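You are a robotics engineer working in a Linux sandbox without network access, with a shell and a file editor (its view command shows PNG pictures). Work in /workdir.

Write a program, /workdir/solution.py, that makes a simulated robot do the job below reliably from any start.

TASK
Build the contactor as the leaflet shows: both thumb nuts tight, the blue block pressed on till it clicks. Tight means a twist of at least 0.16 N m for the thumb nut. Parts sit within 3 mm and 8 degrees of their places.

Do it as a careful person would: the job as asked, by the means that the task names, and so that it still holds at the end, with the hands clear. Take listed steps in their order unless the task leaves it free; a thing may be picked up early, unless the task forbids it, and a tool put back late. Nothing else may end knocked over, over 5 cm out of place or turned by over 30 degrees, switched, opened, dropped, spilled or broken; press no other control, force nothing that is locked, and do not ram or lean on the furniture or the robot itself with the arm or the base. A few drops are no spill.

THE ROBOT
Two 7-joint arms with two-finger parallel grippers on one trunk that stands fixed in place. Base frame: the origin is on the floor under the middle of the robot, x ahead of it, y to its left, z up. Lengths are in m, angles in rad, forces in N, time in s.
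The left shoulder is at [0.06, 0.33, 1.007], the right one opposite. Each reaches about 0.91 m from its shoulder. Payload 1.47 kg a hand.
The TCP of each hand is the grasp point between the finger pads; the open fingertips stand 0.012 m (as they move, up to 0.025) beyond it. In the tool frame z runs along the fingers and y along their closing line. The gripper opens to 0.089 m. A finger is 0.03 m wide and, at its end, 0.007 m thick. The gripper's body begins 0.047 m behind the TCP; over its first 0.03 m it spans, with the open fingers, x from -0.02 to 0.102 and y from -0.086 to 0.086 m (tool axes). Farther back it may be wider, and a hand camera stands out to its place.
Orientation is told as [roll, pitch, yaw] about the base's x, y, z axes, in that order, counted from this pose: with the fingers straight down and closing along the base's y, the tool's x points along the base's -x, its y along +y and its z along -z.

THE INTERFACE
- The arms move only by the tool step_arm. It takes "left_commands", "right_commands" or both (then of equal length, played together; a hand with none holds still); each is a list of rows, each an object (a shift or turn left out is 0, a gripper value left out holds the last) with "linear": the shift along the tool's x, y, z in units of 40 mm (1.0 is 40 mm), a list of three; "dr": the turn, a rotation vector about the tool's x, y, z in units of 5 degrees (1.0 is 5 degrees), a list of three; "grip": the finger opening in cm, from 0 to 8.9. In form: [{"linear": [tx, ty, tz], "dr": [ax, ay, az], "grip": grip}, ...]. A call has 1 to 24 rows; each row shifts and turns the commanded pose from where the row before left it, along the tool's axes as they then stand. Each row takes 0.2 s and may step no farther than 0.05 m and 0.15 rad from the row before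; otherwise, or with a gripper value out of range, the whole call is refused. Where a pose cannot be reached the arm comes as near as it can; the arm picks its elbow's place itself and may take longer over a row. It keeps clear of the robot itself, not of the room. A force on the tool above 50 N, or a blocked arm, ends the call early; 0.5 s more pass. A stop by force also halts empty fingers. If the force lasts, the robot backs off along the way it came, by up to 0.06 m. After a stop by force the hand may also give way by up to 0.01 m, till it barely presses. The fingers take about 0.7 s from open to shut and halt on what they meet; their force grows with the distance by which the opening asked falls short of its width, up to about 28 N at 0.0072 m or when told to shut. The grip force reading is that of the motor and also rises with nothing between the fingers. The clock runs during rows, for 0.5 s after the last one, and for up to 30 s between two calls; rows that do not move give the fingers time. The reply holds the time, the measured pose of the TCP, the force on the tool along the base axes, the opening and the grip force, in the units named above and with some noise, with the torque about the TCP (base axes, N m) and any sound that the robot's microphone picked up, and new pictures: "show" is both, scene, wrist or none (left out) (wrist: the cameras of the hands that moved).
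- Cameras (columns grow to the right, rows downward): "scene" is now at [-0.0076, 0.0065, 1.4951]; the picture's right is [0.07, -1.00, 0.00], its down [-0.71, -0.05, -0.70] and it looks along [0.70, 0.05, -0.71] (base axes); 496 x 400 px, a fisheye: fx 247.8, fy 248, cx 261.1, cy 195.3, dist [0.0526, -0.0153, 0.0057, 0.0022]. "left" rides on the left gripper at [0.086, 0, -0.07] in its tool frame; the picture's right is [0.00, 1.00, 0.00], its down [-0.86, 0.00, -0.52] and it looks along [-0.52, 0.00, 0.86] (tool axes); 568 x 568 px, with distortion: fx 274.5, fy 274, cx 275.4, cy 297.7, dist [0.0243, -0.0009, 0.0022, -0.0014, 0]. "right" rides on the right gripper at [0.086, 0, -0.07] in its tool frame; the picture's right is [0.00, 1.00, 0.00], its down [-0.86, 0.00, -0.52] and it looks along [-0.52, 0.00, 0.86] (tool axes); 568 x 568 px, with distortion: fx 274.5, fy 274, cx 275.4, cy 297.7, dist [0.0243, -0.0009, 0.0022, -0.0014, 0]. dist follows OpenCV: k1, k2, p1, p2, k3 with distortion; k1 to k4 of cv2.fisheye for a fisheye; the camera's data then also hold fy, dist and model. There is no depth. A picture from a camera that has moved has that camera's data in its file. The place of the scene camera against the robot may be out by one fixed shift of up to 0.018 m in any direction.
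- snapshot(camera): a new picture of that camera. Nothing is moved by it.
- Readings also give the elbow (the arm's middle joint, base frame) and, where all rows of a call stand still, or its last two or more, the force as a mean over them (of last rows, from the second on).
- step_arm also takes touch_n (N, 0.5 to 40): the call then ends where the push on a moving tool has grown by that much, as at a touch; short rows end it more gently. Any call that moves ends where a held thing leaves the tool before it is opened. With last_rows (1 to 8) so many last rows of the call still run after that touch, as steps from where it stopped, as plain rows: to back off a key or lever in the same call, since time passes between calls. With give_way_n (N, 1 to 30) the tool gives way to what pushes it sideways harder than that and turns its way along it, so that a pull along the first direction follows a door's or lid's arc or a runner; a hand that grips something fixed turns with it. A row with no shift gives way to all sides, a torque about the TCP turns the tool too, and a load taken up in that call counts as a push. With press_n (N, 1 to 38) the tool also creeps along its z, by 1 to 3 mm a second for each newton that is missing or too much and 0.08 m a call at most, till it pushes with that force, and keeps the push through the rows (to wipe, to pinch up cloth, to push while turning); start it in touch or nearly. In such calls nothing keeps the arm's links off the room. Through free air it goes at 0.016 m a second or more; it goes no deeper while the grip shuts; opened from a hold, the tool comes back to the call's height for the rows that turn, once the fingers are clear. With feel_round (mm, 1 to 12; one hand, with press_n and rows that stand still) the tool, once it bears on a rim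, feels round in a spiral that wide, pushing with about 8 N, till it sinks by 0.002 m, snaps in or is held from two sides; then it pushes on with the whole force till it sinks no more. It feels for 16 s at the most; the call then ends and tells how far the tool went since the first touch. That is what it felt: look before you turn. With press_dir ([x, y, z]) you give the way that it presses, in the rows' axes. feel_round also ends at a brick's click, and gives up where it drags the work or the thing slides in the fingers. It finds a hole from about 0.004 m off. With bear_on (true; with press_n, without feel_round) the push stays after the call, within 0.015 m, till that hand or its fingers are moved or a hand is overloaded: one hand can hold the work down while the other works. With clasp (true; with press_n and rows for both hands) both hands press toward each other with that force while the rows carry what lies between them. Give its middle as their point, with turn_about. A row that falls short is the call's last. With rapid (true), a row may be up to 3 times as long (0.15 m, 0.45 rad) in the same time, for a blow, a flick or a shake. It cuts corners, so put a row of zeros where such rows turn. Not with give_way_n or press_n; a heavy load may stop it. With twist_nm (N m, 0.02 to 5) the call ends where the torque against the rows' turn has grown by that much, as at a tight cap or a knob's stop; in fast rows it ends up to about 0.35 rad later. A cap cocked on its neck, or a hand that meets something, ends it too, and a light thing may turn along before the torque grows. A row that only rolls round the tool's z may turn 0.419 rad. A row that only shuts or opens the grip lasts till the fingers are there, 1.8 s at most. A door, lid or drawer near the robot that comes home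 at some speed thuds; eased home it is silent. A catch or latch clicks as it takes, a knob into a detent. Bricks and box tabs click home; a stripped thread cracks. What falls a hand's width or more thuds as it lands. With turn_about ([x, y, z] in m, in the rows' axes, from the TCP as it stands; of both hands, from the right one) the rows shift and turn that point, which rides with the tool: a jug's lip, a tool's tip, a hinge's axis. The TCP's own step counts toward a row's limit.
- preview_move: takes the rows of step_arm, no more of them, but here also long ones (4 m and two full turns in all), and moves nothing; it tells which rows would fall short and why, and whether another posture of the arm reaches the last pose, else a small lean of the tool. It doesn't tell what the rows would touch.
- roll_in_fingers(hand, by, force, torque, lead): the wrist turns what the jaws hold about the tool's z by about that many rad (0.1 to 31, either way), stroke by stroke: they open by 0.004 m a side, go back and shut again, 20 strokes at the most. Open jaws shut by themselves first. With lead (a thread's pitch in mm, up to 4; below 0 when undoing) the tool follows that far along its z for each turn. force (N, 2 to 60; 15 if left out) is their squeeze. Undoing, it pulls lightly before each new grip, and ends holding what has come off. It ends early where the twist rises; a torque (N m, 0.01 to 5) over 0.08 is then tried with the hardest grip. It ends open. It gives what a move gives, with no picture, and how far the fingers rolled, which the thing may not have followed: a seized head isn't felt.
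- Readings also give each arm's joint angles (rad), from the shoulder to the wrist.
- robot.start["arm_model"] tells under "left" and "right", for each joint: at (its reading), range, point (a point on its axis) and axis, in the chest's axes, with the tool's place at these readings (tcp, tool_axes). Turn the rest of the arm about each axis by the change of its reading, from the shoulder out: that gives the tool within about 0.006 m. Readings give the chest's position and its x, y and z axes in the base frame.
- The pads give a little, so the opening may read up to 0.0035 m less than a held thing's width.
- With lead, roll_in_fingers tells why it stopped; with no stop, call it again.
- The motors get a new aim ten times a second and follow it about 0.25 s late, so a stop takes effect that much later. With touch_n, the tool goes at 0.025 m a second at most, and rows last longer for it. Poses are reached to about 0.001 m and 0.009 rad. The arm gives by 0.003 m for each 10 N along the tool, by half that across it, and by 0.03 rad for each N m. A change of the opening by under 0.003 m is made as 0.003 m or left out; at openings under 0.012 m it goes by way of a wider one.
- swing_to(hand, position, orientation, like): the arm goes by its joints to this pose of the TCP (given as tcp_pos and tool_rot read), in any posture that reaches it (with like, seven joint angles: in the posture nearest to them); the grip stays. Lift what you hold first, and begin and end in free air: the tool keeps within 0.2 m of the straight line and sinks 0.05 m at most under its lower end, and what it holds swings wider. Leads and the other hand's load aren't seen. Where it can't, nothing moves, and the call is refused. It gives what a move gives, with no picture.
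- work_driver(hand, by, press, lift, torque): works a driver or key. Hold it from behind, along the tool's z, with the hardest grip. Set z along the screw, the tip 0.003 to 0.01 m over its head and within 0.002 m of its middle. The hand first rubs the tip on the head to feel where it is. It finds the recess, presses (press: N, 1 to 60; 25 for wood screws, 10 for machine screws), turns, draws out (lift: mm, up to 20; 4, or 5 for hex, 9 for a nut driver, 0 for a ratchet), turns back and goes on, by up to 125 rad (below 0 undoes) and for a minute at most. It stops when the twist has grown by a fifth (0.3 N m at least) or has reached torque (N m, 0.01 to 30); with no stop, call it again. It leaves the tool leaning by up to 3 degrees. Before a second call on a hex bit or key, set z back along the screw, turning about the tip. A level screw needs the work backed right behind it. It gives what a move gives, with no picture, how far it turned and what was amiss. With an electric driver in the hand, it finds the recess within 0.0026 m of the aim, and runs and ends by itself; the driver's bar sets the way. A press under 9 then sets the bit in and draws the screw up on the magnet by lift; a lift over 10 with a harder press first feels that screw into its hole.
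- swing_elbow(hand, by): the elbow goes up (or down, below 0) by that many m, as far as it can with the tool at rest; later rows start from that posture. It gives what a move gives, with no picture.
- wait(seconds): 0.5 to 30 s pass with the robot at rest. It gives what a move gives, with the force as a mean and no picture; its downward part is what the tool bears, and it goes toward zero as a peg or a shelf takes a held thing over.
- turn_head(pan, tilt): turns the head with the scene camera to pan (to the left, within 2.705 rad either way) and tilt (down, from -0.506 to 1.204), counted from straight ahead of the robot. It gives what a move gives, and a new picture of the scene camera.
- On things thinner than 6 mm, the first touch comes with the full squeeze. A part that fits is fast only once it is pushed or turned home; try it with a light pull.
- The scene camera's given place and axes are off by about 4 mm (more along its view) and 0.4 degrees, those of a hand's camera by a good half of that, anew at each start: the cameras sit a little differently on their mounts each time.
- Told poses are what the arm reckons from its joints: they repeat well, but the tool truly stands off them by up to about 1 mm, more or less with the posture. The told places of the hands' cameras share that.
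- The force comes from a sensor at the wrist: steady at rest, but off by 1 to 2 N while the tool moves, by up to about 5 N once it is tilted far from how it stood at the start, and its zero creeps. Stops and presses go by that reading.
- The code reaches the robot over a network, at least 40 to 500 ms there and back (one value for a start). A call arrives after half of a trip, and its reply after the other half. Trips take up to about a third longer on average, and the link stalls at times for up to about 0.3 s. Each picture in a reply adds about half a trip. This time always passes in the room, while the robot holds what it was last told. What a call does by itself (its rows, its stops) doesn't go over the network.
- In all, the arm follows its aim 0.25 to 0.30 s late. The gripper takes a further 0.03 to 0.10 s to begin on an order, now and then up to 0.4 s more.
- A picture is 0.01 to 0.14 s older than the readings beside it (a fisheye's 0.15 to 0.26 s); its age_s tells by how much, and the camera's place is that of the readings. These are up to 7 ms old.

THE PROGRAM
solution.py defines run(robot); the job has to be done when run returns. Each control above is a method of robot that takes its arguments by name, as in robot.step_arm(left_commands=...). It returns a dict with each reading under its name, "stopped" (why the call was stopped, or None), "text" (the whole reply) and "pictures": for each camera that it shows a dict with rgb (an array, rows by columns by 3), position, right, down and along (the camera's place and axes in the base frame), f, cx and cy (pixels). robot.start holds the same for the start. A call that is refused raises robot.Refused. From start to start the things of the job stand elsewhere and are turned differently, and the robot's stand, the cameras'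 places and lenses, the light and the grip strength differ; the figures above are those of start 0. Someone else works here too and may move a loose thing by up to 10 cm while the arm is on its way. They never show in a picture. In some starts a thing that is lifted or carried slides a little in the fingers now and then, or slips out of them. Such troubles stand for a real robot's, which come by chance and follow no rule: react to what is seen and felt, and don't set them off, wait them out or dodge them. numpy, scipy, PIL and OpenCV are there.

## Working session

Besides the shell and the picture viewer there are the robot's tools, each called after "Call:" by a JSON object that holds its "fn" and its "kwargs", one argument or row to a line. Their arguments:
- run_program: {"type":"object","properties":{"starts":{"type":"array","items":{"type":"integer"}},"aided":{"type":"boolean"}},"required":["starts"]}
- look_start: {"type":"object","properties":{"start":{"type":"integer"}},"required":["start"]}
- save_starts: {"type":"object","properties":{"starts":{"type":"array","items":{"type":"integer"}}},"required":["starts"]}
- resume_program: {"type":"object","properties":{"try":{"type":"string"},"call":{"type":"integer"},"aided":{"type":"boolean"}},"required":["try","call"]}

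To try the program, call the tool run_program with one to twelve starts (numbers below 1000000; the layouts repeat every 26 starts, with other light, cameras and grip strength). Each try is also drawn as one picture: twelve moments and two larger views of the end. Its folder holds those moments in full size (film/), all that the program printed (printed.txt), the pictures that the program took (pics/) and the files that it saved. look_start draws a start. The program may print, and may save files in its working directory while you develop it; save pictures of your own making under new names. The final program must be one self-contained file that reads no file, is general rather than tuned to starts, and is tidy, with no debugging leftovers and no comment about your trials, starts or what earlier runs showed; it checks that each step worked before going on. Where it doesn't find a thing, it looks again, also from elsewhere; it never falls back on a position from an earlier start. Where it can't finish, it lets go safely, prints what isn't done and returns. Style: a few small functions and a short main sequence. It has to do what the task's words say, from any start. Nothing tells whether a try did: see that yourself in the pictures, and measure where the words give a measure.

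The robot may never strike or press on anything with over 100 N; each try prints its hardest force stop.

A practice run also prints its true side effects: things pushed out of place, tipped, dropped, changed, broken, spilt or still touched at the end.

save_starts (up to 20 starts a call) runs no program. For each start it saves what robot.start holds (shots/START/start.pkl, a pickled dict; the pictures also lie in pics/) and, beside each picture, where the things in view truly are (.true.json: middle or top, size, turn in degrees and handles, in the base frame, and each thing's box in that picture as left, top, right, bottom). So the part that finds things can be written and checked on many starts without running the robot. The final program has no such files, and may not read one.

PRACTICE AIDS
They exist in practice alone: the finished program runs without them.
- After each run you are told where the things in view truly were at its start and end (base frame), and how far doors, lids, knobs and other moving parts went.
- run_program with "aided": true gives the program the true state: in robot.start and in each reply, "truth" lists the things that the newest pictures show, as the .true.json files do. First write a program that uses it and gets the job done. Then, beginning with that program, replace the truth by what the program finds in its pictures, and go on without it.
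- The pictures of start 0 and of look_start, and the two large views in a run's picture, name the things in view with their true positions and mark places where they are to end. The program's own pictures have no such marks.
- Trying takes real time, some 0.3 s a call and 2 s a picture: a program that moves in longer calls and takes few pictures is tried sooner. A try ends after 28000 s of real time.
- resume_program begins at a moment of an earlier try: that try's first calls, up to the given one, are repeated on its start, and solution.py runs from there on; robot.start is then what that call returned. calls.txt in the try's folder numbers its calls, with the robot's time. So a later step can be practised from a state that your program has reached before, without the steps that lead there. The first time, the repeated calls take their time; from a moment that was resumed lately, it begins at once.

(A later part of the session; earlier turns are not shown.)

View /workdir/pics/a.png

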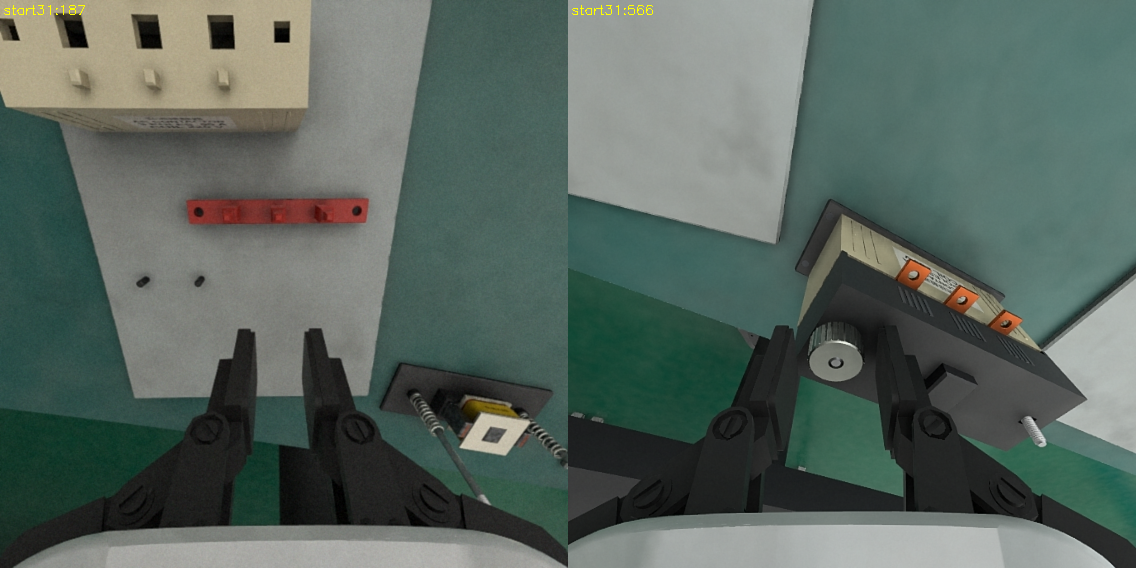

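```bash
cd /workdir; ls; ls dev runs | head -80; wc -l src/*; cat src/a_head.py src/b_shapes.py
```

```text
dev
pics
runs
shots
solution.py
src
start0
dev:
build.py
data.py
e1.py
e2.py
e3.py
e4.py
e5.py
e6.py
fit.pkl
fit1.py
fitm.py
harness.py
kin.py
lg.py
lib.py
m1.py
m2.py
m3.py
m4.py
m5.py
mk.sh
mont.py
ov1.py
pic.py
show.py
slides.py
src_v0
t1.py
t10.py
t2.py
t3.py
t4.py
t5.py
t6.py
t7.py
t8.py
t9.py
tab.py
vis.py

runs:
002_start1
004_start6
005_start3
006_start3
007_start3
008_start3
009_start27
009_start31
009_start32
009_start35
009_start40
009_start44
009_start46
009_start47
010_start3
011_start27
011_start3
012_start31
012_start32
012_start44
013_start31
014_start31
015_start31
016_start100
016_start101
016_start102
016_start103
016_start104
016_start105
016_start27
016_start3
017_start101
017_start106
017_start107
017_start108
017_start109
017_start110
   68 src/a_head.py
  155 src/b_shapes.py
  194 src/c_vision.py
  106 src/d_arm.py
   97 src/e_bench.py
  256 src/f_task.py
  876 total
"""Builds the contactor: every part is found and checked by fitting its model to the hand cameras' pictures."""
import collections
import functools
import itertools

import cv2
import numpy as np
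from numpy.linalg import inv, norm
from scipy.ndimage import map_coordinates
from scipy.spatial import ConvexHull, cKDTree
from scipy.spatial.transform import Rotation

MM = 0.001
SIDES = (-1, 1)
BENCH, MAT = 0.74, 0.748


class Trouble(Exception):
    """A step that did not work."""


def expect(condition, otherwise):
    if not condition:
        raise Trouble(otherwise)


# ---------------------------------------------------------------- poses (4 x 4, angles in degrees)

def nudge(twist):
    T = np.eye(4)
    T[:3, 3], T[:3, :3] = twist[:3], Rotation.from_rotvec(twist[3:]).as_matrix()
    return T


def twist_of(T):
    return np.r_[T[:3, 3], Rotation.from_matrix(T[:3, :3]).as_rotvec()]


def pose(x=0.0, y=0.0, z=0.0, yaw=0.0, pitch=0.0, roll=0.0):
    return nudge([x, y, z, *Rotation.from_euler('xyz', [roll, pitch, yaw], degrees=True).as_rotvec()])


def apply(T, points):
    return points @ T[:3, :3].T + T[:3, 3]


def raised(T, by):
    return pose(z=by) @ T


def at_height(T, z):
    return raised(T, z - T[2, 3])


def yaw_of(T):
    return np.degrees(np.arctan2(T[1, 0], T[0, 0]))


def wrap(angle, period=360):
    return (angle + period / 2) % period - period / 2


def turned_in_place(T, twist):
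    """T shifted along, and turned in its own place about, the base frame's axes."""
    origin = pose(*T[:3, 3])
    return origin @ nudge(twist) @ inv(origin) @ T


# ---------------------------------------------------------------- models (sizes in mm)

def box(length, width, z0, z1, x=0, y=0):
    return x, y, length / 2, width / 2, z0, z1, 0


def rod(diameter, z0, z1, x=0, y=0):
    return x, y, diameter / 2, diameter / 2, z0, z1, 1


def outline(x, y, a, b, z0, z1, is_rod):
    """Rows of (point, tangent, offset to a rod's flank, is a mark) along the edges of one piece."""
    def spaced(length):
        n = max(1, int(length / (0.8 * MM + length / 40)))
        return (np.arange(n)[:, None] + 0.5) / n

    def line(p, q, flank=0.0):
        d = np.subtract(q, p)
        s = spaced(norm(d))
        return np.c_[p + s * d, np.tile([*d / norm(d), flank, z0 == z1], (len(s), 1))]

    def ring(z):
        w = 2 * np.pi * spaced(2 * np.pi * a)
        c, s, zero = np.cos(w), np.sin(w), 0 * w
        return np.c_[x + a * c, y + a * s, z + zero, -s, c, zero, zero, zero + (z0 == z1)]

    corners = [(x - a, y - b), (x + a, y - b), (x + a, y + b), (x - a, y + b)]
    rows = []
    for z in sorted({z0, z1}):
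        rows += [ring(z)] if is_rod else [line((*corners[i - 1], z), (*corners[i], z)) for i in range(4)]
    if z1 > z0:
        uprights = [((x, y), a), ((x, y), -a)] if is_rod else [(c, 0) for c in corners]
        rows += [line((*c, z0), (*c, z1), flank) for c, flank in uprights]
    return np.vstack(rows)


class Shape:
    """A body of upright boxes and rods. A piece of no height is a mark (a hole, a stripe) on a face."""

    def __init__(self, *pieces):
        pieces = np.array(pieces, float) * ([MM] * 6 + [1])
        self.solids = pieces[pieces[:, 5] > pieces[:, 4]]
        self.hulls = [outline(*piece)[:, :3] for piece in self.solids]
        self.low, self.high = np.vstack(self.hulls).min(0), np.vstack(self.hulls).max(0)
        rows = np.vstack([outline(*piece) for piece in pieces])
        a = np.where(abs(rows[:, 5:6]) > 0.5, [1.0, 0, 0], [0, 0, 1.0])
        b = np.cross(rows[:, 3:6], a)
        quarters = sum(self.holds(rows[:, :3] + 0.1 * MM * (i * a + j * b)) * 1 for i in SIDES for j in SIDES)
        rows = rows[(quarters % 2 == 1) | rows[:, 6:].any(1)]
        self.points, self.tangents, self.flanks = rows[:, :3], rows[:, 3:6], rows[:, 6]

    def holds(self, points, grow=0.0):
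        x, y, a, b, z0, z1, is_rod = self.solids.T
        u, v, z = (points[:, :1] - x) / (a + grow), (points[:, 1:2] - y) / (b + grow), points[:, 2:]
        across = np.where(is_rod, np.hypot(u, v), np.maximum(abs(u), abs(v)))
        return ((across < 1) & (z > z0 - grow) & (z < z1 + grow)).any(1)

    def hides(self, eye, points, grow):
        x, y, a, b, z0, z1, is_rod = self.solids.T
        d = points - eye + 1e-12
        low = (np.c_[x - a, y - b, z0] - grow - eye) / d[:, None]
        high = (np.c_[x + a, y + b, z1] + grow - eye) / d[:, None]
        near, far = np.minimum(low, high).max(2), np.maximum(low, high).min(2)
        dx, dy, flat = x - eye[0], y - eye[1], (d[:, :2] ** 2).sum(1)[:, None]
        middle = (d[:, :1] * dx + d[:, 1:2] * dy) / flat
        half = np.sqrt(np.maximum(middle ** 2 - (dx ** 2 + dy ** 2 - (a + grow) ** 2) / flat, 0))
        near = np.where(is_rod, np.maximum(near, middle - half), near)
        far = np.where(is_rod, np.minimum(far, middle + half), far)
        return (np.maximum(near, 0) < np.minimum(far, 1)).any(1)

    def edge_points(self, eye):
        aside = np.cross(self.points - eye, [0, 0, 1])
        return self.points + aside * (self.flanks / (norm(aside, axis=1) + 1e-12))[:, None]


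STUD, POLES, PEG = 62, (-34, 0, 34), 18.5
SHAPES = {
    'base': Shape(box(174.8, 65.5, 0, 6),
                  *[box(2.7, 24.8, 6, 22, s * 36) for s in SIDES],
                  *[box(22.65, 2.7, 6, 22, s * 23.33, t * 11.05) for s in SIDES for t in SIDES],
                  *[rod(13.6, 6, 7.5, s * STUD) for s in SIDES], *[rod(5.8, 7.5, 127, s * STUD) for s in SIDES]),
    'pad': Shape(box(67, 17.8, 0, 7)),
    'core': Shape(box(68, 17.9, 0, 10.2), box(16, 17.9, 10.2, 35.8),
                  *[box(8, 17.9, 10.2, 35.8, s * 30) for s in SIDES],
                  *[box(2.1, 17.9, 35.8, 35.8, s * 30) for s in SIDES]),
    'coil': Shape(box(49.2, 46.2, 0, 2.3), box(49.2, 46.2, 21.5, 23.8), box(17.1, 19.1, 23.8, 23.8)),
    'spring': Shape(rod(13, 0, 44)),
    'pin': Shape(rod(6, 0, 20)),
    'carrier': Shape(box(140.8, 17.8, 4.3, 13.8), box(68, 16, 0, 4.3),
                     *[box(10, 10, 13.8, 38.6, x) for x in POLES], *[box(5, 5, 38.6, 51, x) for x in POLES],
                     *[rod(7.2, 13.8, 13.8, s * STUD) for s in SIDES]),
    'housing': Shape(box(150.2, 58.2, 0, 72), *[box(11.7, 11.7, 72, 72, x) for x in POLES],
                     *[box(5.1, 6.1, 72, 79, x, s * PEG) for x in POLES for s in SIDES],
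                     *[box(7.3, 7.3, 72, 72, s * STUD) for s in SIDES]),
    'terminal': Shape(box(14, 18, 0, 10, 0, -2.5), box(14, 17.5, 0, 2.5, 0, 15.25), box(5.7, 6.7, 10, 10),
                      rod(6.6, 11, 11, 0, -7.5), rod(5.8, 2.5, 2.5, 0, 17)),
    'bridge': Shape(box(14.1, 32, 0, 9), box(5.7, 5.7, 9, 9)),
    'cover': Shape(box(149.7, 57.9, 4.5, 36), box(20, 26, 36, 41.8), *[box(7.4, 7.4, 36, 36, s * STUD) for s in SIDES]),
    'nut': Shape(rod(22.8, 0, 14), rod(6.3, 14, 14)),
    'block': Shape(box(43.8, 45.8, 0, 23.4), box(43.8, 19.4, 23.4, 30.7), box(8.2, 8.2, 32.6, 32.6),
                   *[rod(6.8, 25, 25, s * 11, t * 16.5) for s in SIDES for t in SIDES]),
}
# The ranges of Photo.tones by which each part is first picked out.
DARK = dict(red=(-0.15, 0.15), yellow=(-0.12, 0.12), bright=(-9, 0.0))
COLOURS = {
    'base': DARK,
    'pad': dict(red=(0.6, 9), yellow=(-0.2, 0.25)),
    'core': dict(red=(-0.15, 0.5), yellow=(-0.12, 0.4), busy=(110, 999)),
    'coil': dict(red=(-0.05, 0.4), yellow=(0.045, 9)),
    'spring': dict(red=(-0.3, 0.1), yellow=(-0.08, 0.15), bright=(-0.5, 9), busy=(110, 999)),
    'carrier': dict(red=(0.45, 9), yellow=(-0.2, 0.25)),
    'housing': dict(red=(-0.05, 0.25), yellow=(0.07, 0.4)),
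    'terminal': dict(red=(0.3, 9), yellow=(0.22, 9)),
    'bridge': dict(red=(0, 0.35), yellow=(0.4, 9)),
    'cover': DARK,
    'nut': dict(red=(-0.1, 0.1), yellow=(-0.05, 0.2), bright=(0.5, 9), busy=(110, 999)),
    'block': dict(red=(-9, -0.1), yellow=(-9, -0.22)),
}
SYMMETRY = dict.fromkeys(SHAPES, 180) | {'terminal': 360, 'spring': 1, 'nut': 1}


class Part:
    def __init__(self, kind, place):
        self.kind, self.shape, self.pose = kind, SHAPES[kind], place

    @property
    def middle(self):
        return apply(self.pose, (self.shape.low + self.shape.high) / 2)

    @property
    def points(self):
        return apply(self.pose, self.shape.points)

    def alike(self):
        """The poses in which the part looks as it does now."""
        return [self.pose @ pose(yaw=yaw) for yaw in range(0, 360, max(SYMMETRY[self.kind], 30))]


def fingertip(gap):
    """How far the fingertips stand beyond the TCP at this opening."""
    return np.sqrt(0.055 ** 2 - (gap / 2 - 0.009) ** 2) - 0.030


@functools.lru_cache(None)
def gripper(gap_mm):
    tip, y = fingertip(gap_mm * MM) / MM, gap_mm / 2
    return Shape(box(46, 172, -150, -47),
                 *[box(32, 7, tip - 40, tip + 0.5, 0, s * (y + 3.5)) for s in SIDES],
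                 *[box(22, 12, tip - 46, tip - 10, 0, s * (y + 9)) for s in SIDES],
                 *[box(30, 38, tip - 70, tip - 34, 0, s * (y + 21)) for s in SIDES])


CAMERA_AND_MOTOR = Shape(box(170, 100, -150, -58, 20))
```

```bash
cd /workdir; cat src/c_vision.py src/d_arm.py
```

```text
# ---------------------------------------------------------------- seeing

def tool_pose(reply, side):
    turn = Rotation.from_euler('xyz', reply[side + '_tool_rot']).as_rotvec()
    return nudge([*reply[side + '_tcp_pos'], *turn]) @ pose(pitch=180)


class Photo:
    """A hand camera's picture. `mount` corrects the camera's told place."""

    def __init__(self, reply, side, mount):
        picture = reply['pictures'][side]
        axes = Rotation.from_matrix(np.array([picture['right'], picture['down'], picture['along']]).T)
        self.camera = nudge([*picture['position'], *axes.as_rotvec()]) @ mount
        self.focal, self.centre = np.array([picture['f'], picture['fy']]), np.array([picture['cx'], picture['cy']])
        self.dist = np.array(picture['dist'], float)
        self.image = cv2.GaussianBlur(np.asarray(picture['rgb'], np.float32), (0, 0), 0.6)
        self.hand = gripper(round(reply[side + '_finger_gap'] / MM)), tool_pose(reply, side)

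    def project(self, points):
        k1, k2, p1, p2, k3 = self.dist
        q = apply(inv(self.camera), points)
        x, y = np.moveaxis(q[..., :2] / np.maximum(q[..., 2:], MM), -1, 0)
        r = np.minimum(x * x + y * y, 4)
        k = 1 + r * (k1 + r * (k2 + r * k3)) + 2 * (p1 * y + p2 * x).clip(-0.1, 0.1)
        return np.stack([x * k + p2 * r, y * k + p1 * r], -1) * self.focal + self.centre

    def hit(self, pixel, height):
        """Where the ray through a pixel meets that height."""
        flat = cv2.undistortPoints(((pixel - self.centre) / self.focal).reshape(-1, 1, 2), np.eye(3), self.dist)[:, 0]
        rays, eye = np.c_[flat, np.ones(len(flat))] @ self.camera[:3, :3].T, self.camera[:3, 3]
        return (eye + rays * (height - eye[2]) / rays[:, 2:]).reshape(*np.shape(pixel)[:-1], 3)

    def silhouette(self, shape, place):
        mask = np.zeros(self.image.shape[:2], np.uint8)
        for hull in shape.hulls:
            corners = np.int32(self.project(apply(place, hull)) * 8)
            cv2.fillConvexPoly(mask, cv2.convexHull(corners), 1, shift=3)
        return mask

    def texture(self):
        """Bright where the picture is finely striped, as the turns of a spring are."""
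        grey, disc = np.log(self.image.mean(2) + 8), cv2.getStructuringElement(cv2.MORPH_ELLIPSE, (9, 9))
        busy = cv2.morphologyEx(grey, cv2.MORPH_CLOSE, disc) - cv2.morphologyEx(grey, cv2.MORPH_OPEN, disc)
        return cv2.GaussianBlur(cv2.morphologyEx(busy, cv2.MORPH_CLOSE, disc).clip(0.05, 0.22), (0, 0), 1)[..., None] * 1000

    def tones(self):
        """Log colour ratios against the picture's greys, log brightness against the bench, and the texture."""
        logs = np.log(self.image + 8)
        red, yellow, bright = logs[..., 0] - logs[..., 1], logs[..., 1] - logs[..., 2], logs[..., 1]
        grey = (abs(red) < 0.16) & (abs(yellow) < 0.16) & (abs(self.image.max(2) - 160) < 90)
        if grey.any():
            red, yellow = red - np.median(red[grey]), yellow - np.median(yellow[grey])
        bench = (red < -0.25) & (abs(yellow) < 0.15)
        bright -= np.median(bright[bench] if bench.any() else bright)
        return dict(red=red, yellow=yellow, bright=bright, busy=self.texture[..., 0])


def visible_edges(photo, part, others):
    """The part's edge points that this picture can show apart: base frame, pixels and normals."""
    eye, shape = photo.camera[:3, 3], part.shape
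    local = shape.edge_points(apply(inv(part.pose), eye))
    points = apply(part.pose, local)
    pixels = photo.project(points)
    along = photo.project(apply(part.pose, local + MM * shape.tangents)) - pixels
    normals = along[:, ::-1] * [1, -1] / (norm(along, axis=1, keepdims=True) + 1e-9)
    i = np.flatnonzero(((pixels > 6) & (pixels < len(photo.image) - 7)).all(1) & (norm(along, axis=1) > 0.25))
    i = i[~shape.hides(apply(inv(part.pose), eye), local[i], -0.1 * MM)]
    for body, place in [photo.hand] + [(other.shape, other.pose) for other in others if other is not part]:
        i = i[~body.hides(apply(inv(place), eye), apply(inv(place), points[i]), 0.5 * MM)]
    apart = pixels[i][None] - pixels[i][:, None]
    across = abs((apart * normals[i][:, None]).sum(2))
    parallel = abs(normals[i] @ normals[i].T) > 0.985
    i = i[~(parallel & (norm(apart, axis=2) < 6) & (across > 0.6) & (across < 2.8)).any(1)]
    return points[i], pixels[i], normals[i]


def edge_offsets(image, pixels, normals, reach):
    """How far along each normal the picture's nearest strong edge lies, and how strong it is."""
    s = np.arange(-reach - 1, reach + 1.01, 0.5)
    beside = np.array([-1.0, 0, 1])[:, None] * (normals[:, ::-1] * [-1, 1])[:, None, None]
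    grid = np.moveaxis(pixels[:, None, None] + s[:, None, None] * normals[:, None, None] + beside, -1, 0)[::-1]
    profile = np.stack([map_coordinates(layer, grid, order=1, mode='nearest').mean(2) for layer in np.moveaxis(image, 2, 0)], -1)
    slope = norm(profile[:, 2:] - profile[:, :-2], axis=2)
    before, here, after, s = slope[:, :-2], slope[:, 1:-1], slope[:, 2:], s[2:-2]
    score = np.where((here >= before) & (here > after), here * np.exp(-(s / reach) ** 2), 0)
    k = np.arange(len(pixels)), score.argmax(1)
    offset = s[k[1]] + 0.25 * (after[k] - before[k]) / np.maximum(2 * here[k] - before[k] - after[k], 1e-6)
    return np.where(score[k] > 0, offset, 0), np.where(score[k] > 0, here[k], 0)


def match_edges(photo, part, others, reach):
    points, pixels, normals = visible_edges(photo, part, others)
    image = photo.texture if part.kind == 'spring' else photo.image
    return (points, pixels, normals, *edge_offsets(image, pixels, normals, reach))


def support(photos, part, others=()):
    """The share of the part's edges that the pictures show where its pose puts them."""
    matches = [match_edges(photo, part, others, 2.5)[3:] for photo in photos]
    found = np.concatenate([(abs(offset) < 1.2) & (strength > 5) for offset, strength in matches])
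    return float(found.sum() / max(len(found), 15))


def doubt(across, up, lean, yaw):
    """How far a pose may be out, from mm and degrees."""
    return np.r_[across * MM, across * MM, up * MM, np.radians([lean, lean, yaw])] + 1e-7


def fit(photos, parts, spread, others=(), reaches=(6, 4, 3, 2, 2), mount_spread=doubt(0, 0, 0, 0)):
    """Moves the parts, and the camera on its mount, till their edges meet the pictures'. Returns the camera's move."""
    stiffness = np.r_[np.tile(spread, len(parts)), mount_spread] ** -2.0
    moved, mount = np.zeros(len(stiffness)), np.eye(4)
    probes = [nudge(twist) for twist in np.eye(6) * 1e-6]
    for reach in reaches:
        A, b = np.diag(stiffness), -stiffness * moved
        for photo, (k, part) in itertools.product(photos, enumerate(parts)):
            points, pixels, normals, offset, strength = match_edges(photo, part, others, reach)
            weight = (np.minimum(strength / 15, 1) * np.maximum(1 - (offset / reach / 0.8) ** 2, 0)) ** 2
            origin = pose(*part.pose[:3, 3])
            moves = [origin @ p @ inv(origin) for p in probes] + [photo.camera @ inv(photo.camera @ p) for p in probes]
            J = ((photo.project(np.array([apply(m, points) for m in moves])) - pixels) * normals).sum(2) * 1e6
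            columns = np.r_[6 * k:6 * k + 6, -6:0]
            A[np.ix_(columns, columns)] += J * weight @ J.T
            b[columns] += J @ (weight * offset)
        step = np.linalg.solve(A, b)
        moved += step
        mount = mount @ nudge(step[-6:])
        for k, part in enumerate(parts):
            part.pose = turned_in_place(part.pose, step[6 * k:6 * k + 6])
        for photo in photos:
            photo.camera = photo.camera @ nudge(step[-6:])
    return mount


def colour_mask(photo, kind):
    mask = np.all([(low < photo.tones[k]) & (photo.tones[k] < high) for k, (low, high) in COLOURS[kind].items()], axis=0)
    return cv2.morphologyEx(np.uint8(mask), cv2.MORPH_CLOSE, np.ones((3, 3)))


def laid(kind, turn, photo, pixel):
    """The part lying on the mat, turned so, with its middle at that pixel."""
    part = Part(kind, turn)
    rise = part.middle[2] - min(apply(turn, part.shape.points)[:, 2].min(), 0)
    part.pose = pose(*photo.hit(pixel, (BENCH if kind == 'base' else MAT) + rise) - part.middle) @ turn
    return part


def guesses(photo, kind, mask, pixel, reach):
    """The few poses near a pixel at which the part's silhouette covers the mask best."""
    scored = []
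    for yaw in range(0, SYMMETRY[kind], 5):
        part = laid(kind, pose(yaw=yaw), photo, pixel)
        shadow = np.pad(photo.silhouette(part.shape, part.pose), 4)
        x, y, w, h = cv2.boundingRect(shadow)
        if w and h:
            area = np.pad(mask, reach + 4)[y - 4:y + h + 4 + 2 * reach, x - 4:x + w + 4 + 2 * reach]
            match = cv2.matchTemplate(area, shadow[y - 4:y + h + 4, x - 4:x + w + 4], cv2.TM_CCOEFF_NORMED)
            _, score, _, corner = cv2.minMaxLoc(match)
            scored.append((score, laid(kind, pose(yaw=yaw), photo, pixel + corner - reach)))
    return [part for score, part in sorted(scored, key=lambda s: -s[0])[:4] if score > 0.45]


def likeness(photo, part, mask, others):
    """Edges in place, times the right colour inside the silhouette and not around it."""
    shadow = photo.silhouette(part.shape, part.pose)
    around = cv2.dilate(shadow, np.ones((13, 13))) > cv2.dilate(shadow, np.ones((5, 5)))
    colour = mask[shadow > 0].sum() / (shadow.sum() + 1) - mask[around].sum() / (around.sum() + 1)
    return support([photo], part, others) * colour


def spot(photo, kind, known):
    """Parts of this kind in a picture from above, the likeliest first, leaving out what is known."""
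    taken = photo.silhouette(*photo.hand)
    for other in known:
        taken |= photo.silhouette(other.shape, other.pose)
    mask = colour_mask(photo, kind) & ~cv2.dilate(taken, np.ones((7, 7)))
    _, _, stats, centres = cv2.connectedComponentsWithStats(cv2.morphologyEx(mask, cv2.MORPH_OPEN, np.ones((4, 4))))
    found = []
    for (_, _, w, h, area), pixel in zip(stats[1:], centres[1:]):
        sample = laid(kind, pose(), photo, pixel)
        x, y, _ = sample.middle
        if not (0.48 < x < 1 and abs(y) < 0.62 and area > 0.25 * photo.silhouette(sample.shape, sample.pose).sum()):
            continue
        scored = []
        for part in guesses(photo, kind, mask, pixel, min(max(w, h) // 2, 40)):
            fit([photo], [part], doubt(5, 0, 0, 10), known)
            scored.append((likeness(photo, part, mask, known), part))
        found += sorted(scored, key=lambda s: -s[0])[:1]
    return sorted(found, key=lambda s: -s[0])


# ---------------------------------------------------------------- moving

CLEAR = BENCH + 0.15  # nothing on the bench stands this high


def hand_pose(x, y, z, heading=0.0, tilt=0.0, roll=0.0):
    """Fingers down, the camera toward `heading`; `tilt` swings the fingertips that way."""
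    return pose(x, y, z, heading, -tilt, 180 + roll)


def hand_figures(T):
    roll, pitch, heading = Rotation.from_matrix(T[:3, :3]).as_euler('xyz', degrees=True)
    return np.r_[T[:3, 3], heading, -pitch, wrap(roll - 180)]


def path_between(start, end, stride):
    a, b = hand_figures(start), hand_figures(end)
    count = int(max(norm((b - a)[:3]) / stride, norm((b - a)[3:]) / 7)) + 1
    return [hand_pose(*figures) for figures in np.linspace(a, b, count + 1)[1:]]


def overhead(grasp):
    """A pose from which the camera looks steeply down on what the fingers would hold at `grasp`."""
    x, y, z, heading, tilt, _ = hand_figures(grasp)
    back = 0.06 * (1 - tilt / 45)
    return pose(x, y, 0, heading) @ hand_pose(-back, 0, max(z + 0.04, CLEAR + 0.025), 0, tilt)


class Arm:
    """One arm. `pose` is where the tool reads, `aim` where it was told to be, `held` its `load`'s pose in the tool."""

    def __init__(self, robot, side):
        self.robot, self.side, self.sign = robot, side, 1 if side == 'left' else -1
        self.shoulder = np.add(robot.start['arm_model'][side]['point'][1], robot.start['chest position'])
        self.mount, self.load, self.held = np.eye(4), None, None
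        self.read(robot.start)

    def read(self, reply):
        self.pose = self.aim = tool_pose(reply, self.side)
        self.gap = reply[self.side + '_finger_gap']
        if self.load and (self.gap < 3 * MM or 'left the tool' in str(reply['stopped'])):
            self.load = None
            raise Trouble('it slipped out of the fingers')
        return reply

    def step(self, rows, aim, **options):
        reply = self.read(self.robot.step_arm(**{self.side + '_commands': rows}, **options))
        if reply['stopped']:
            aim = at_height(aim, self.pose[2, 3])
        lag = twist_of(inv(aim) @ self.pose)
        if norm(lag[:3]) < 2.5 * MM and norm(lag[3:]) < 0.02:
            self.aim = aim @ nudge(0.15 * lag)
        return reply

    def follow(self, path, **options):
        """Whether the tool went all the way. Only a move with `touch_n` may end early."""
        for i in range(0, len(path), 24):
            leg = path[i:i + 24]
            twists = [twist_of(inv(p) @ q) for p, q in zip([self.aim] + leg, leg)]
            rows = [{'linear': (t[:3] / 0.04).tolist(), 'dr': (np.degrees(t[3:]) / 5).tolist()} for t in twists]
            if self.step(rows, leg[-1], **options)['stopped']:
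                expect(options, 'the arm met something')
                return False
        return True

    def move(self, target, stride=0.04, **options):
        return self.follow(path_between(self.aim, target, stride), **options)

    def grip(self, gap):
        self.step([{'grip': min(gap * 100, 8.9)}, {}], self.aim)

    def release(self):
        self.load = None
        self.grip(self.gap + 0.008)

    def look(self, target=None):
        if target is not None:
            self.move(target)
        return Photo(self.step([{}], self.aim, show='wrist'), self.side, self.mount)

    def travel(self, target):
        """With an empty hand: up, across above everything and down."""
        level = CLEAR + 0.025
        for corner in (self.aim, target):
            if corner[2, 3] < level - 2 * MM:
                self.move(at_height(corner, level))
        self.move(target)

    def park(self):
        """Out of the other arm's way, with the elbow set upright again."""
        self.move(at_height(self.aim, max(self.aim[2, 3], CLEAR + 0.075)))
        home = hand_pose(0.52, self.sign * 0.36, CLEAR + 0.12, 0, 15)
        turn = Rotation.from_matrix((home @ pose(pitch=180))[:3, :3]).as_euler('xyz')
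        try:
            self.read(self.robot.swing_to(hand=self.side, position=home[:3, 3].tolist(), orientation=turn.tolist(),
                                          like=[0, 0, 0, 2, 0, 1, 0]))
        except self.robot.Refused:
            say('SWING REFUSED')  #D
            self.move(home)

    def reaches(self, T, spare=0.0):
        flange = apply(T, np.array([0, 0, -0.247])) - self.shoulder
        stretch = np.hypot(flange @ T[:3, 2], norm(np.cross(flange, T[:3, 2])) - 0.076)
        return stretch < 0.625 - spare and abs(yaw_of(T)) < 140
```

```bash
cd /workdir; cat src/e_bench.py src/f_task.py
```

```text
# ---------------------------------------------------------------- keeping track of the parts

KITS = {'left': dict(housing=1, carrier=1, coil=1, pad=1, core=1, spring=2),
        'right': dict(cover=1, block=1, bridge=3, terminal=6, nut=2)}
SEEN = 0.45  # the share of its edges that a part has to show


class Bench:
    """The parts as last seen, `built` in or `loose`, the `pins` that held the springs, and each kit's outline."""

    def __init__(self):
        self.built, self.loose, self.pins, self.outlines = [], [], [], {}

    @property
    def parts(self):
        return self.built + self.loose

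    def obstacles(self, but):
        return np.vstack([np.zeros(3)] + [part.points for part in self.parts + self.pins if part is not but])

    def gather(self, photos, kind, count):
        """Takes note of up to `count` new parts of a kind."""
        found = sorted((s for photo in photos for s in spot(photo, kind, self.parts)), key=lambda s: -s[0])
        new = []
        for score, part in found:
            if score > 0.36 and len(new) < count and all(norm(part.middle - p.middle) > 0.015 for p in new):
                new.append(part)
        say('gather', kind, len(new), np.array([s for s, p in found[:2 * count + 1]]))  #D
        self.loose += new
        return new

    def locate(self, photos, part, spread):
        """Refines a part's pose, and tells whether the newest picture shows it there. What is built moves as one."""
        before, tried = part.pose, []
        for shift in ((0, 0, 0), (0, 3, 0), (0, -3, 0), (3, 0, 0), (-3, 0, 0), (0, 0, -8 * (spread[2] > 2.5 * MM))):
            part.pose = pose(*np.multiply(shift, MM)) @ before
            fit(photos, [part], spread, self.parts)
            tried.append((support(photos, part, self.parts) + 0.03 * (not tried), part.pose))
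            if tried[-1][0] > 0.9:
                break
        part.pose = max(tried, key=lambda t: t[0])[1]
        seen, moved = support(photos[-1:], part, self.parts) > SEEN, part.pose @ inv(before)
        say('locate', part.kind, fig(part.pose), 'by', fig(inv(before) @ part.pose)[[0, 1, 2, 5]], [round(support([p], part, self.parts), 2) for p in photos], np.array([t[0] for t in tried]), err(part))  #D
        part.pose = before
        for other in (self.built if part in self.built else [part]) if seen else ():
            other.pose = moved @ other.pose
        return seen

    def blocked(self, part, tool, gap, margin, held=None):
        """Whether the hand, and the part if it is held, would come that near to another part on the way down."""
        bodies = [(gripper(round(gap / MM)), tool), (CAMERA_AND_MOTOR, tool)]
        bodies += [] if held is None else [(part.shape, tool @ held)]
        points, below = self.obstacles(part), tool[:3, 3] - [0, 0, 100]
        points = points[norm((points - below)[:, :2], axis=1) < 0.2]
        return any(shape.hides(apply(inv(place), below), apply(inv(place), points), margin).any() for shape, place in bodies)

    def free_places(self, arm, part, yaw, sliding=False):
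        """Places for the part on the arm's mat, near that yaw, the roomiest first."""
        others, outline = cKDTree(self.obstacles(part)[:, :2]), self.outlines[arm.side]

        def cost(place):
            points, now = apply(place, part.shape.points[::5])[:, :2], part.points[::5, :2]
            outside = max((points @ outline[:, :2].T + outline[:, 2]).max(), 0)
            room = others.query(np.linspace(points, now, 6) if sliding else points, distance_upper_bound=0.05)[0].min()
            return 2 * outside - min(room, 0.04) + 0.05 * norm((place - part.pose)[:3, 3]) + abs(wrap(yaw_of(place) - yaw)) / 1500

        grid = itertools.product(np.arange(0.56, 0.79, 0.015), arm.sign * np.arange(0.14, 0.45, 0.02), (0, 30, -30, 75, -75))
        return sorted((pose(x, y, MAT, yaw + turn) for x, y, turn in grid), key=cost)


def survey(arm, bench):
    """Finds the parts on the arm's mat and, by seeing them from several sides, how its camera sits on the hand."""
    y = 0.27 * arm.sign
    photos = [arm.look(hand_pose(0.56, y, 1.0, 0, 25)), arm.look(hand_pose(0.67, y, 0.98, 0, 31))]
    parts = [p for kind, count in KITS[arm.side].items() for p in bench.gather(photos, kind, count) if kind != 'spring']
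    expect(len(parts) > 2, f'the {arm.side} kit was not found')
    for headings in ((0, 35), (90, -90)):
        photos += [arm.look(hand_pose(0.63, y, 0.89, heading)) for heading in headings]
        arm.mount = arm.mount @ fit(photos, parts, doubt(5, 0.3, 0, 5), bench.parts, (10, 7, 5, 3, 2, 2), doubt(3, 3, 0.4, 0.4))
    bench.outlines[arm.side] = ConvexHull(np.vstack([part.points[:, :2] for part in parts])).equations
    say('mount', fig(arm.mount), len(parts), min(support(photos, p, bench.parts) for p in parts))  #D
    arm.park()


def search(arm, bench, kind):
    """Looks over the bench from one place after another for a part that is not where it was."""
    arm.park()
    arm.grip(0.089)
    views = [(0.56, 0.27), (0.57, 0.03), (0.68, 0.3), (0.68, 0.03), (0.5, 0.15), (0.56, 0.42), (0.56, -0.08)]
    for x, y in views[kind == 'base':]:
        for part in bench.gather([arm.look(hand_pose(x, y * arm.sign, 1.0, 0, 25 if x > 0.52 else 15))], kind, 1):
            say('found', fig(part.pose), err(part))  #D
            return part
        say('truth', truth(kind))  #D
    raise Trouble('it was not found')


# ---------------------------------------------------------------- handling

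# The hand's heading against the part, where the fingertips go on it, and its width there (mm).
Hold = collections.namedtuple('Hold', 'heading x y z width')
FITTING_HOLDS = {
    'base': [Hold(90, STUD, 0, 85, 6)], 'pad': [Hold(180, 0, 0, 3.5, 18)], 'core': [Hold(180, 0, 0, 18, 18)],
    'coil': [Hold(180, 0, 0, 2, 46)], 'spring': [Hold(90, 0, 0, 30, 13)], 'carrier': [Hold(90, 0, 0, 18, 10)],
    'housing': [Hold(180, 0, 0, 50, 58)], 'terminal': [Hold(90, 0, 2, 2, 14), Hold(-90, 0, 2, 2, 14)],
    'bridge': [Hold(90, 0, 0, 2, 14)], 'cover': [Hold(0, 0, 0, 16, 58)], 'nut': [Hold(90, 0, 0, 3, 24)],
    'block': [Hold(90, 0, 0, 6, 44)],
}
# These serve only to bring a part to where its fitting hold can be had.
SPARE_HOLDS = {
    'pad': [Hold(90, 0, 0, 2, 68)], 'core': [Hold(90, 0, 0, 18, 68)], 'coil': [Hold(90, 0, 0, 2, 49)],
    'carrier': [Hold(180, 0, 0, 22, 10)], 'housing': [Hold(90, 0, -6.5, 73, 5)],
    'terminal': [Hold(0, 0, -2.5, 4, 18), Hold(180, 0, -2.5, 4, 18)], 'bridge': [Hold(0, 0, 0, 2, 32)],
    'cover': [Hold(90, 0, 10, 37, 20)], 'block': [Hold(0, 0, 0, 6, 46)],
}
PLAY = 0.012  # how much wider than a part the fingers open to take it


def grips(holds, steepest=40):
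    """The tool's pose on the part and the width gripped, for these holds with the hand tilted more and more."""
    for tilt, hold in itertools.product(range(0, steepest + 1, 4), holds):
        tips = np.array([hold.x, hold.y, hold.z + 15 * np.sin(np.radians(tilt))]) * MM
        yield hand_pose(*tips, hold.heading, tilt) @ pose(z=-fingertip(hold.width * MM)), hold.width * MM


def choose_hold(arm, bench, part, holds, place):
    """A hold (the part's pose in the tool, its width) by which the arm can bring the part to that place, or None."""
    starts = sorted(part.alike(), key=lambda T: abs(wrap(yaw_of(T) - yaw_of(place))))
    for (on_part, width), start in itertools.product(grips(holds), starts):
        grasp = start @ on_part
        if arm.reaches(place @ on_part) and arm.reaches(grasp) and not bench.blocked(part, grasp, width + PLAY, MM):
            part.pose = start
            say('hold', width, hand_figures(grasp)[3:])  #D
            return inv(on_part), width
    return None


def pick(arm, bench, part, held, width):
    """Looks at the part from two heights, takes it and measures how it sits in the fingers."""
    arm.grip(width + PLAY)
    arm.travel(overhead(part.pose @ inv(held)))
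    photos = [arm.look()]
    expect(bench.locate(photos, part, doubt(5, 0, 0, 5)), 'it is no longer where it was')
    photos.append(arm.look(at_height(part.pose @ inv(held), part.points[:, 2].max() + 0.036)))
    expect(bench.locate(photos, part, doubt(3, 3, 0, 3)), 'it is no longer where it was')
    grasp = part.pose @ inv(held)
    arm.move(grasp, 0.004, touch_n=4)
    expect(norm((arm.pose - grasp)[:3, 3]) < 2.5 * MM, 'the fingers did not get round it')
    arm.grip(0)
    say('gripped', arm.gap, hand_figures(arm.pose)[3:])  #D
    expect(abs(arm.gap - width) < 2.5 * MM, 'the fingers did not close on it')
    part.pose = part.pose @ pose(yaw=wrap(yaw_of(arm.pose @ held) - yaw_of(part.pose)))  # the fingers square it
    fit([arm.look()], [part], doubt(0.7, 0.05, 0.1, 0.05), bench.parts)
    if part.kind == 'spring':
        bench.pins.append(Part('pin', part.pose))
    arm.load, arm.held = part, inv(arm.pose) @ part.pose


def carry(arm, bench, place, lift=0.012, stride=0.02):
    """Brings the load over a place, rising wherever something stands in the way."""
    arm.move(raised(arm.aim, lift), 0.005)
    path = [arm.aim]
    for tool in path_between(arm.aim, at_height(place @ inv(arm.held), arm.aim[2, 3]), stride):
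        while bench.blocked(arm.load, at_height(tool, path[-1][2, 3]), arm.gap, min(lift, 0.012), arm.held):
            path.append(raised(path[-1], 0.012))
        path.append(at_height(tool, path[-1][2, 3]))
    arm.follow(path)


def put_down(arm, bench, place, lift=0.012):
    part = arm.load
    carry(arm, bench, place, lift + max(place[2, 3] - (arm.pose @ arm.held)[2, 3], 0), 0.01)
    arm.move(raised(place, -0.01) @ inv(arm.held), 0.002, touch_n=3)
    part.pose = place
    arm.release()


def take_for(arm, bench, part, place):
    """Picks the part up so that it can be fitted at that place, after moving it nearer or into the open if need be."""
    fitting = FITTING_HOLDS[part.kind]
    sliding = part.kind == 'housing'  # it is too heavy to lift by a peg
    for _ in range(3):
        hold = choose_hold(arm, bench, part, fitting, place)
        if hold:
            return pick(arm, bench, part, *hold)
        part.pose = min(part.alike(), key=lambda T: abs(wrap(yaw_of(T) - yaw_of(place))))
        for between in bench.free_places(arm, part, yaw_of(place), sliding)[:300]:
            if any(arm.reaches(between @ on_part, 0.008) for on_part, _ in grips(fitting, 12)):
                hold = choose_hold(arm, bench, part, fitting + SPARE_HOLDS.get(part.kind, []), between)
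            if hold:
                break
        expect(hold, 'the fingers cannot get at it')
        say('via', fig(between))  #D
        pick(arm, bench, part, *hold)
        put_down(arm, bench, between, 0.003 if sliding else 0.012)
    raise Trouble('it could not be brought within reach')


# ---------------------------------------------------------------- building

# `seat` is the part's place on its `mate`. It meets the mate `entry` mm above that and is let go `short` mm above it.
Step = collections.namedtuple('Step', 'kind mate seat entry short', defaults=[0])
WORKPLACE = pose(0.615, 0.008, BENCH, -90)
STEPS = [
    Step('pad', 'base', pose(z=0.006), 16, 13),
    Step('core', 'base', pose(z=0.014), 8),
    Step('coil', 'base', pose(z=0.024), 26),
    *[Step('spring', 'base', pose(s * STUD * MM, z=0.008), 120, 24) for s in SIDES],
    Step('carrier', 'base', pose(z=0.053), 72),
    Step('housing', 'base', pose(z=0.006), 62),
    *[Step('terminal', 'housing', pose(x * MM, s * PEG * MM, 0.072, 90 - 90 * s), 8) for s in SIDES for x in POLES],
    *[Step('bridge', 'carrier', pose(x * MM, z=0.039), 13) for x in POLES],
    Step('cover', 'housing', pose(z=0.072), 18),
    *[Step('nut', 'cover', pose(s * STUD * MM, z=0.036), 14, 6) for s in SIDES],
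    Step('block', 'cover', pose(z=0.036), 6),
]


def place_base(arm, bench):
    """Sets the base down square, where both hands reach it from straight above."""
    base = search(arm, bench, 'base')
    off = inv(WORKPLACE) @ base.pose
    if norm(off[:2, 3]) > 0.01 or abs(wrap(yaw_of(off), 180)) > 5:
        hold = choose_hold(arm, bench, base, FITTING_HOLDS['base'], WORKPLACE)
        expect(hold, 'the fingers cannot get at it')
        pick(arm, bench, base, *hold)
        put_down(arm, bench, WORKPLACE)
    base.pose = min(base.alike(), key=lambda T: abs(wrap(yaw_of(T) - yaw_of(WORKPLACE))))
    arm.travel(overhead(hand_pose(*base.middle)))
    photos = [arm.look(), arm.look(hand_pose(*base.middle[:2], CLEAR + 0.025))]
    expect(bench.locate(photos, base, doubt(3, 2, 0, 3)), 'it does not stand where it was put')
    bench.loose.remove(base)
    bench.built.append(base)


def check_hold(arm, bench):
    """Looks whether the load has slid down in the fingers, and by how much."""
    photo, part, tried = arm.look(), arm.load, []
    for slide in (0, 2.5, 5, 7.5, 10, 12.5, 15) if part.kind != 'spring' else ():
        part.pose = raised(arm.pose @ arm.held, -slide * MM)
        fit([photo], [part], doubt(0.2, 2, 1, 0.1) if slide else doubt(0.5, 0.2, 0.3, 0.2), bench.parts, (3, 3, 2))
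        tried.append((support([photo], part, bench.parts) + 0.15 * (slide == 0), part.pose))
    seen, where = max(tried, key=lambda t: t[0], default=(1, arm.pose @ arm.held))
    part.pose = arm.pose @ arm.held
    say('slid', fig(inv(part.pose) @ where), np.array([t[0] for t in tried]), arm.gap, err(part))  #D
    expect(seen > 0.55, 'it has turned in the fingers')
    if norm((where - part.pose)[:3, 3]) > 2 * MM:
        say('TROUBLE slide')  #D
        part.pose, arm.held = where, inv(arm.pose) @ where
    return photo


def line_up(arm, bench, mate, step):
    """Brings the load just over its seat and measures the mate afresh."""
    carry(arm, bench, mate.pose @ step.seat)
    photos = [check_hold(arm, bench)]
    bench.locate(photos, mate, doubt(3, 0, 0, 3))
    if not arm.move(raised(mate.pose @ step.seat, (step.entry + 5) * MM) @ inv(arm.held), 0.003, touch_n=3):
        arm.move(raised(arm.aim, 4 * MM))
    photos.append(check_hold(arm, bench))
    expect(bench.locate(photos, mate, doubt(2, 0.5, 0, 2)), 'the contactor is no longer where it was')


def lower(arm, bench, place):
    """Lowers the load lightly. Where it bears too early, it is lifted and tried again along a small spiral."""
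    centre, lowest, tries = place, np.inf, 0
    while tries < 40:
        radius, angle = 0.3 * MM * np.sqrt(tries), 2.4 * tries
        wobble = 0.008 * np.sin(np.array([0.9, 1.3, 2.0]) * tries)
        aim = turned_in_place(centre, [radius * np.cos(angle), radius * np.sin(angle), 0, *wobble]) @ inv(arm.held)
        arm.move(at_height(aim, arm.aim[2, 3]))
        arm.move(raised(aim, -1.5 * MM), MM, touch_n=2)
        say('peck', tries, fig(inv(place) @ arm.pose @ arm.held))  #D
        above = (arm.pose @ arm.held - place)[2, 3]
        if above < min(1.6 + 0.2 * tries, 2.2) * MM:
            return
        if above < lowest - 3 * MM:
            centre, lowest, tries = pose(*(aim @ arm.held - place)[:3, 3]) @ place, above, 0
        arm.move(raised(arm.aim, 2 * MM))
        tries += 1
        if tries % 10 == 3:
            check_hold(arm, bench)
    raise Trouble('it does not go down onto its seat')


def tighten(arm):
    """Runs the nut down its stud till the wrist feels well over the twist asked for."""
    arm.load = None
    for _ in range(6):
        reply = arm.read(arm.robot.roll_in_fingers(hand=arm.side, by=25, lead=1.0, torque=0.25))
        say('roll', fig(arm.pose), reply['fingers rolled'], reply['stopped'], reply.get('heard'))  #D
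        if 'rose to the torque' in str(reply['stopped']):
            return
    raise Trouble('it did not come tight')


def press_home(arm, block):
    """Presses on the block's ridge, to both sides of its middle, harder and harder till it clicks."""
    ridge = block.pose @ hand_pose(0, 0, 0.031 + fingertip(0.02), 90)
    arm.move(at_height(arm.aim, ridge[2, 3] + 0.008))
    arm.grip(0.02)
    arm.move(raised(ridge, -3 * MM), MM, touch_n=3)
    for force in (15, 24, 32, 38, 38):
        reply = arm.step([{}] * 10, arm.aim, press_n=force)
        say('press', force, reply[arm.side + '_wrist_force'], (arm.pose - ridge)[:3, 3] * 1000, reply.get('heard'))  #D
        if any(sound in str(reply.get('heard')) for sound in ('snap', 'click')):
            return
    raise Trouble('it did not click')


def check_seated(arm, bench, part, mate, seat):
    arm.travel(hand_pose(*part.middle[:2], CLEAR + 0.025))
    photos = [arm.look(), arm.look(overhead(hand_pose(*part.middle)))]
    bench.locate(photos, mate, doubt(2, 1, 0, 2))
    part.pose = mate.pose @ seat
    seen = bench.locate(photos, part, doubt(2, 2, 0, 2))
    off = twist_of(inv(mate.pose @ seat) @ part.pose)
    say('seated', seen, fig(nudge(off)))  #D
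    expect(seen and norm(off[:3]) < 3 * MM and norm(off[3:]) < np.radians(8), 'it does not sit in its place')


def install(arm, bench, step):
    """Fetches one part and fits it."""
    mate = next(part for part in bench.built if part.kind == step.mate)
    place = mate.pose @ step.seat
    spares = [part for part in bench.loose if part.kind == step.kind] or [search(arm, bench, step.kind)]
    part = min(spares, key=lambda p: abs(wrap(yaw_of(p.pose) - yaw_of(place), SYMMETRY[p.kind])) // 45 + abs(p.pose[1, 3]))
    try:
        take_for(arm, bench, part, place)
        line_up(arm, bench, mate, step)
        lower(arm, bench, raised(mate.pose @ step.seat, step.short * MM))
        part.pose = mate.pose @ step.seat
        if step.kind == 'nut':
            tighten(arm)
        else:
            arm.release()
        if step.kind == 'block':
            press_home(arm, part)
        check_seated(arm, bench, part, mate, step.seat)
        bench.built.append(part)
    finally:
        bench.loose.remove(part)


def withdraw(arm, bench):
    """Puts back what the hand still holds, and clears the bench."""
    if arm.load:
        put_down(arm, bench, bench.free_places(arm, arm.load, yaw_of(arm.pose @ arm.held))[0])
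    elif arm.pose[2, 3] < CLEAR:
        arm.release()
    arm.park()
```

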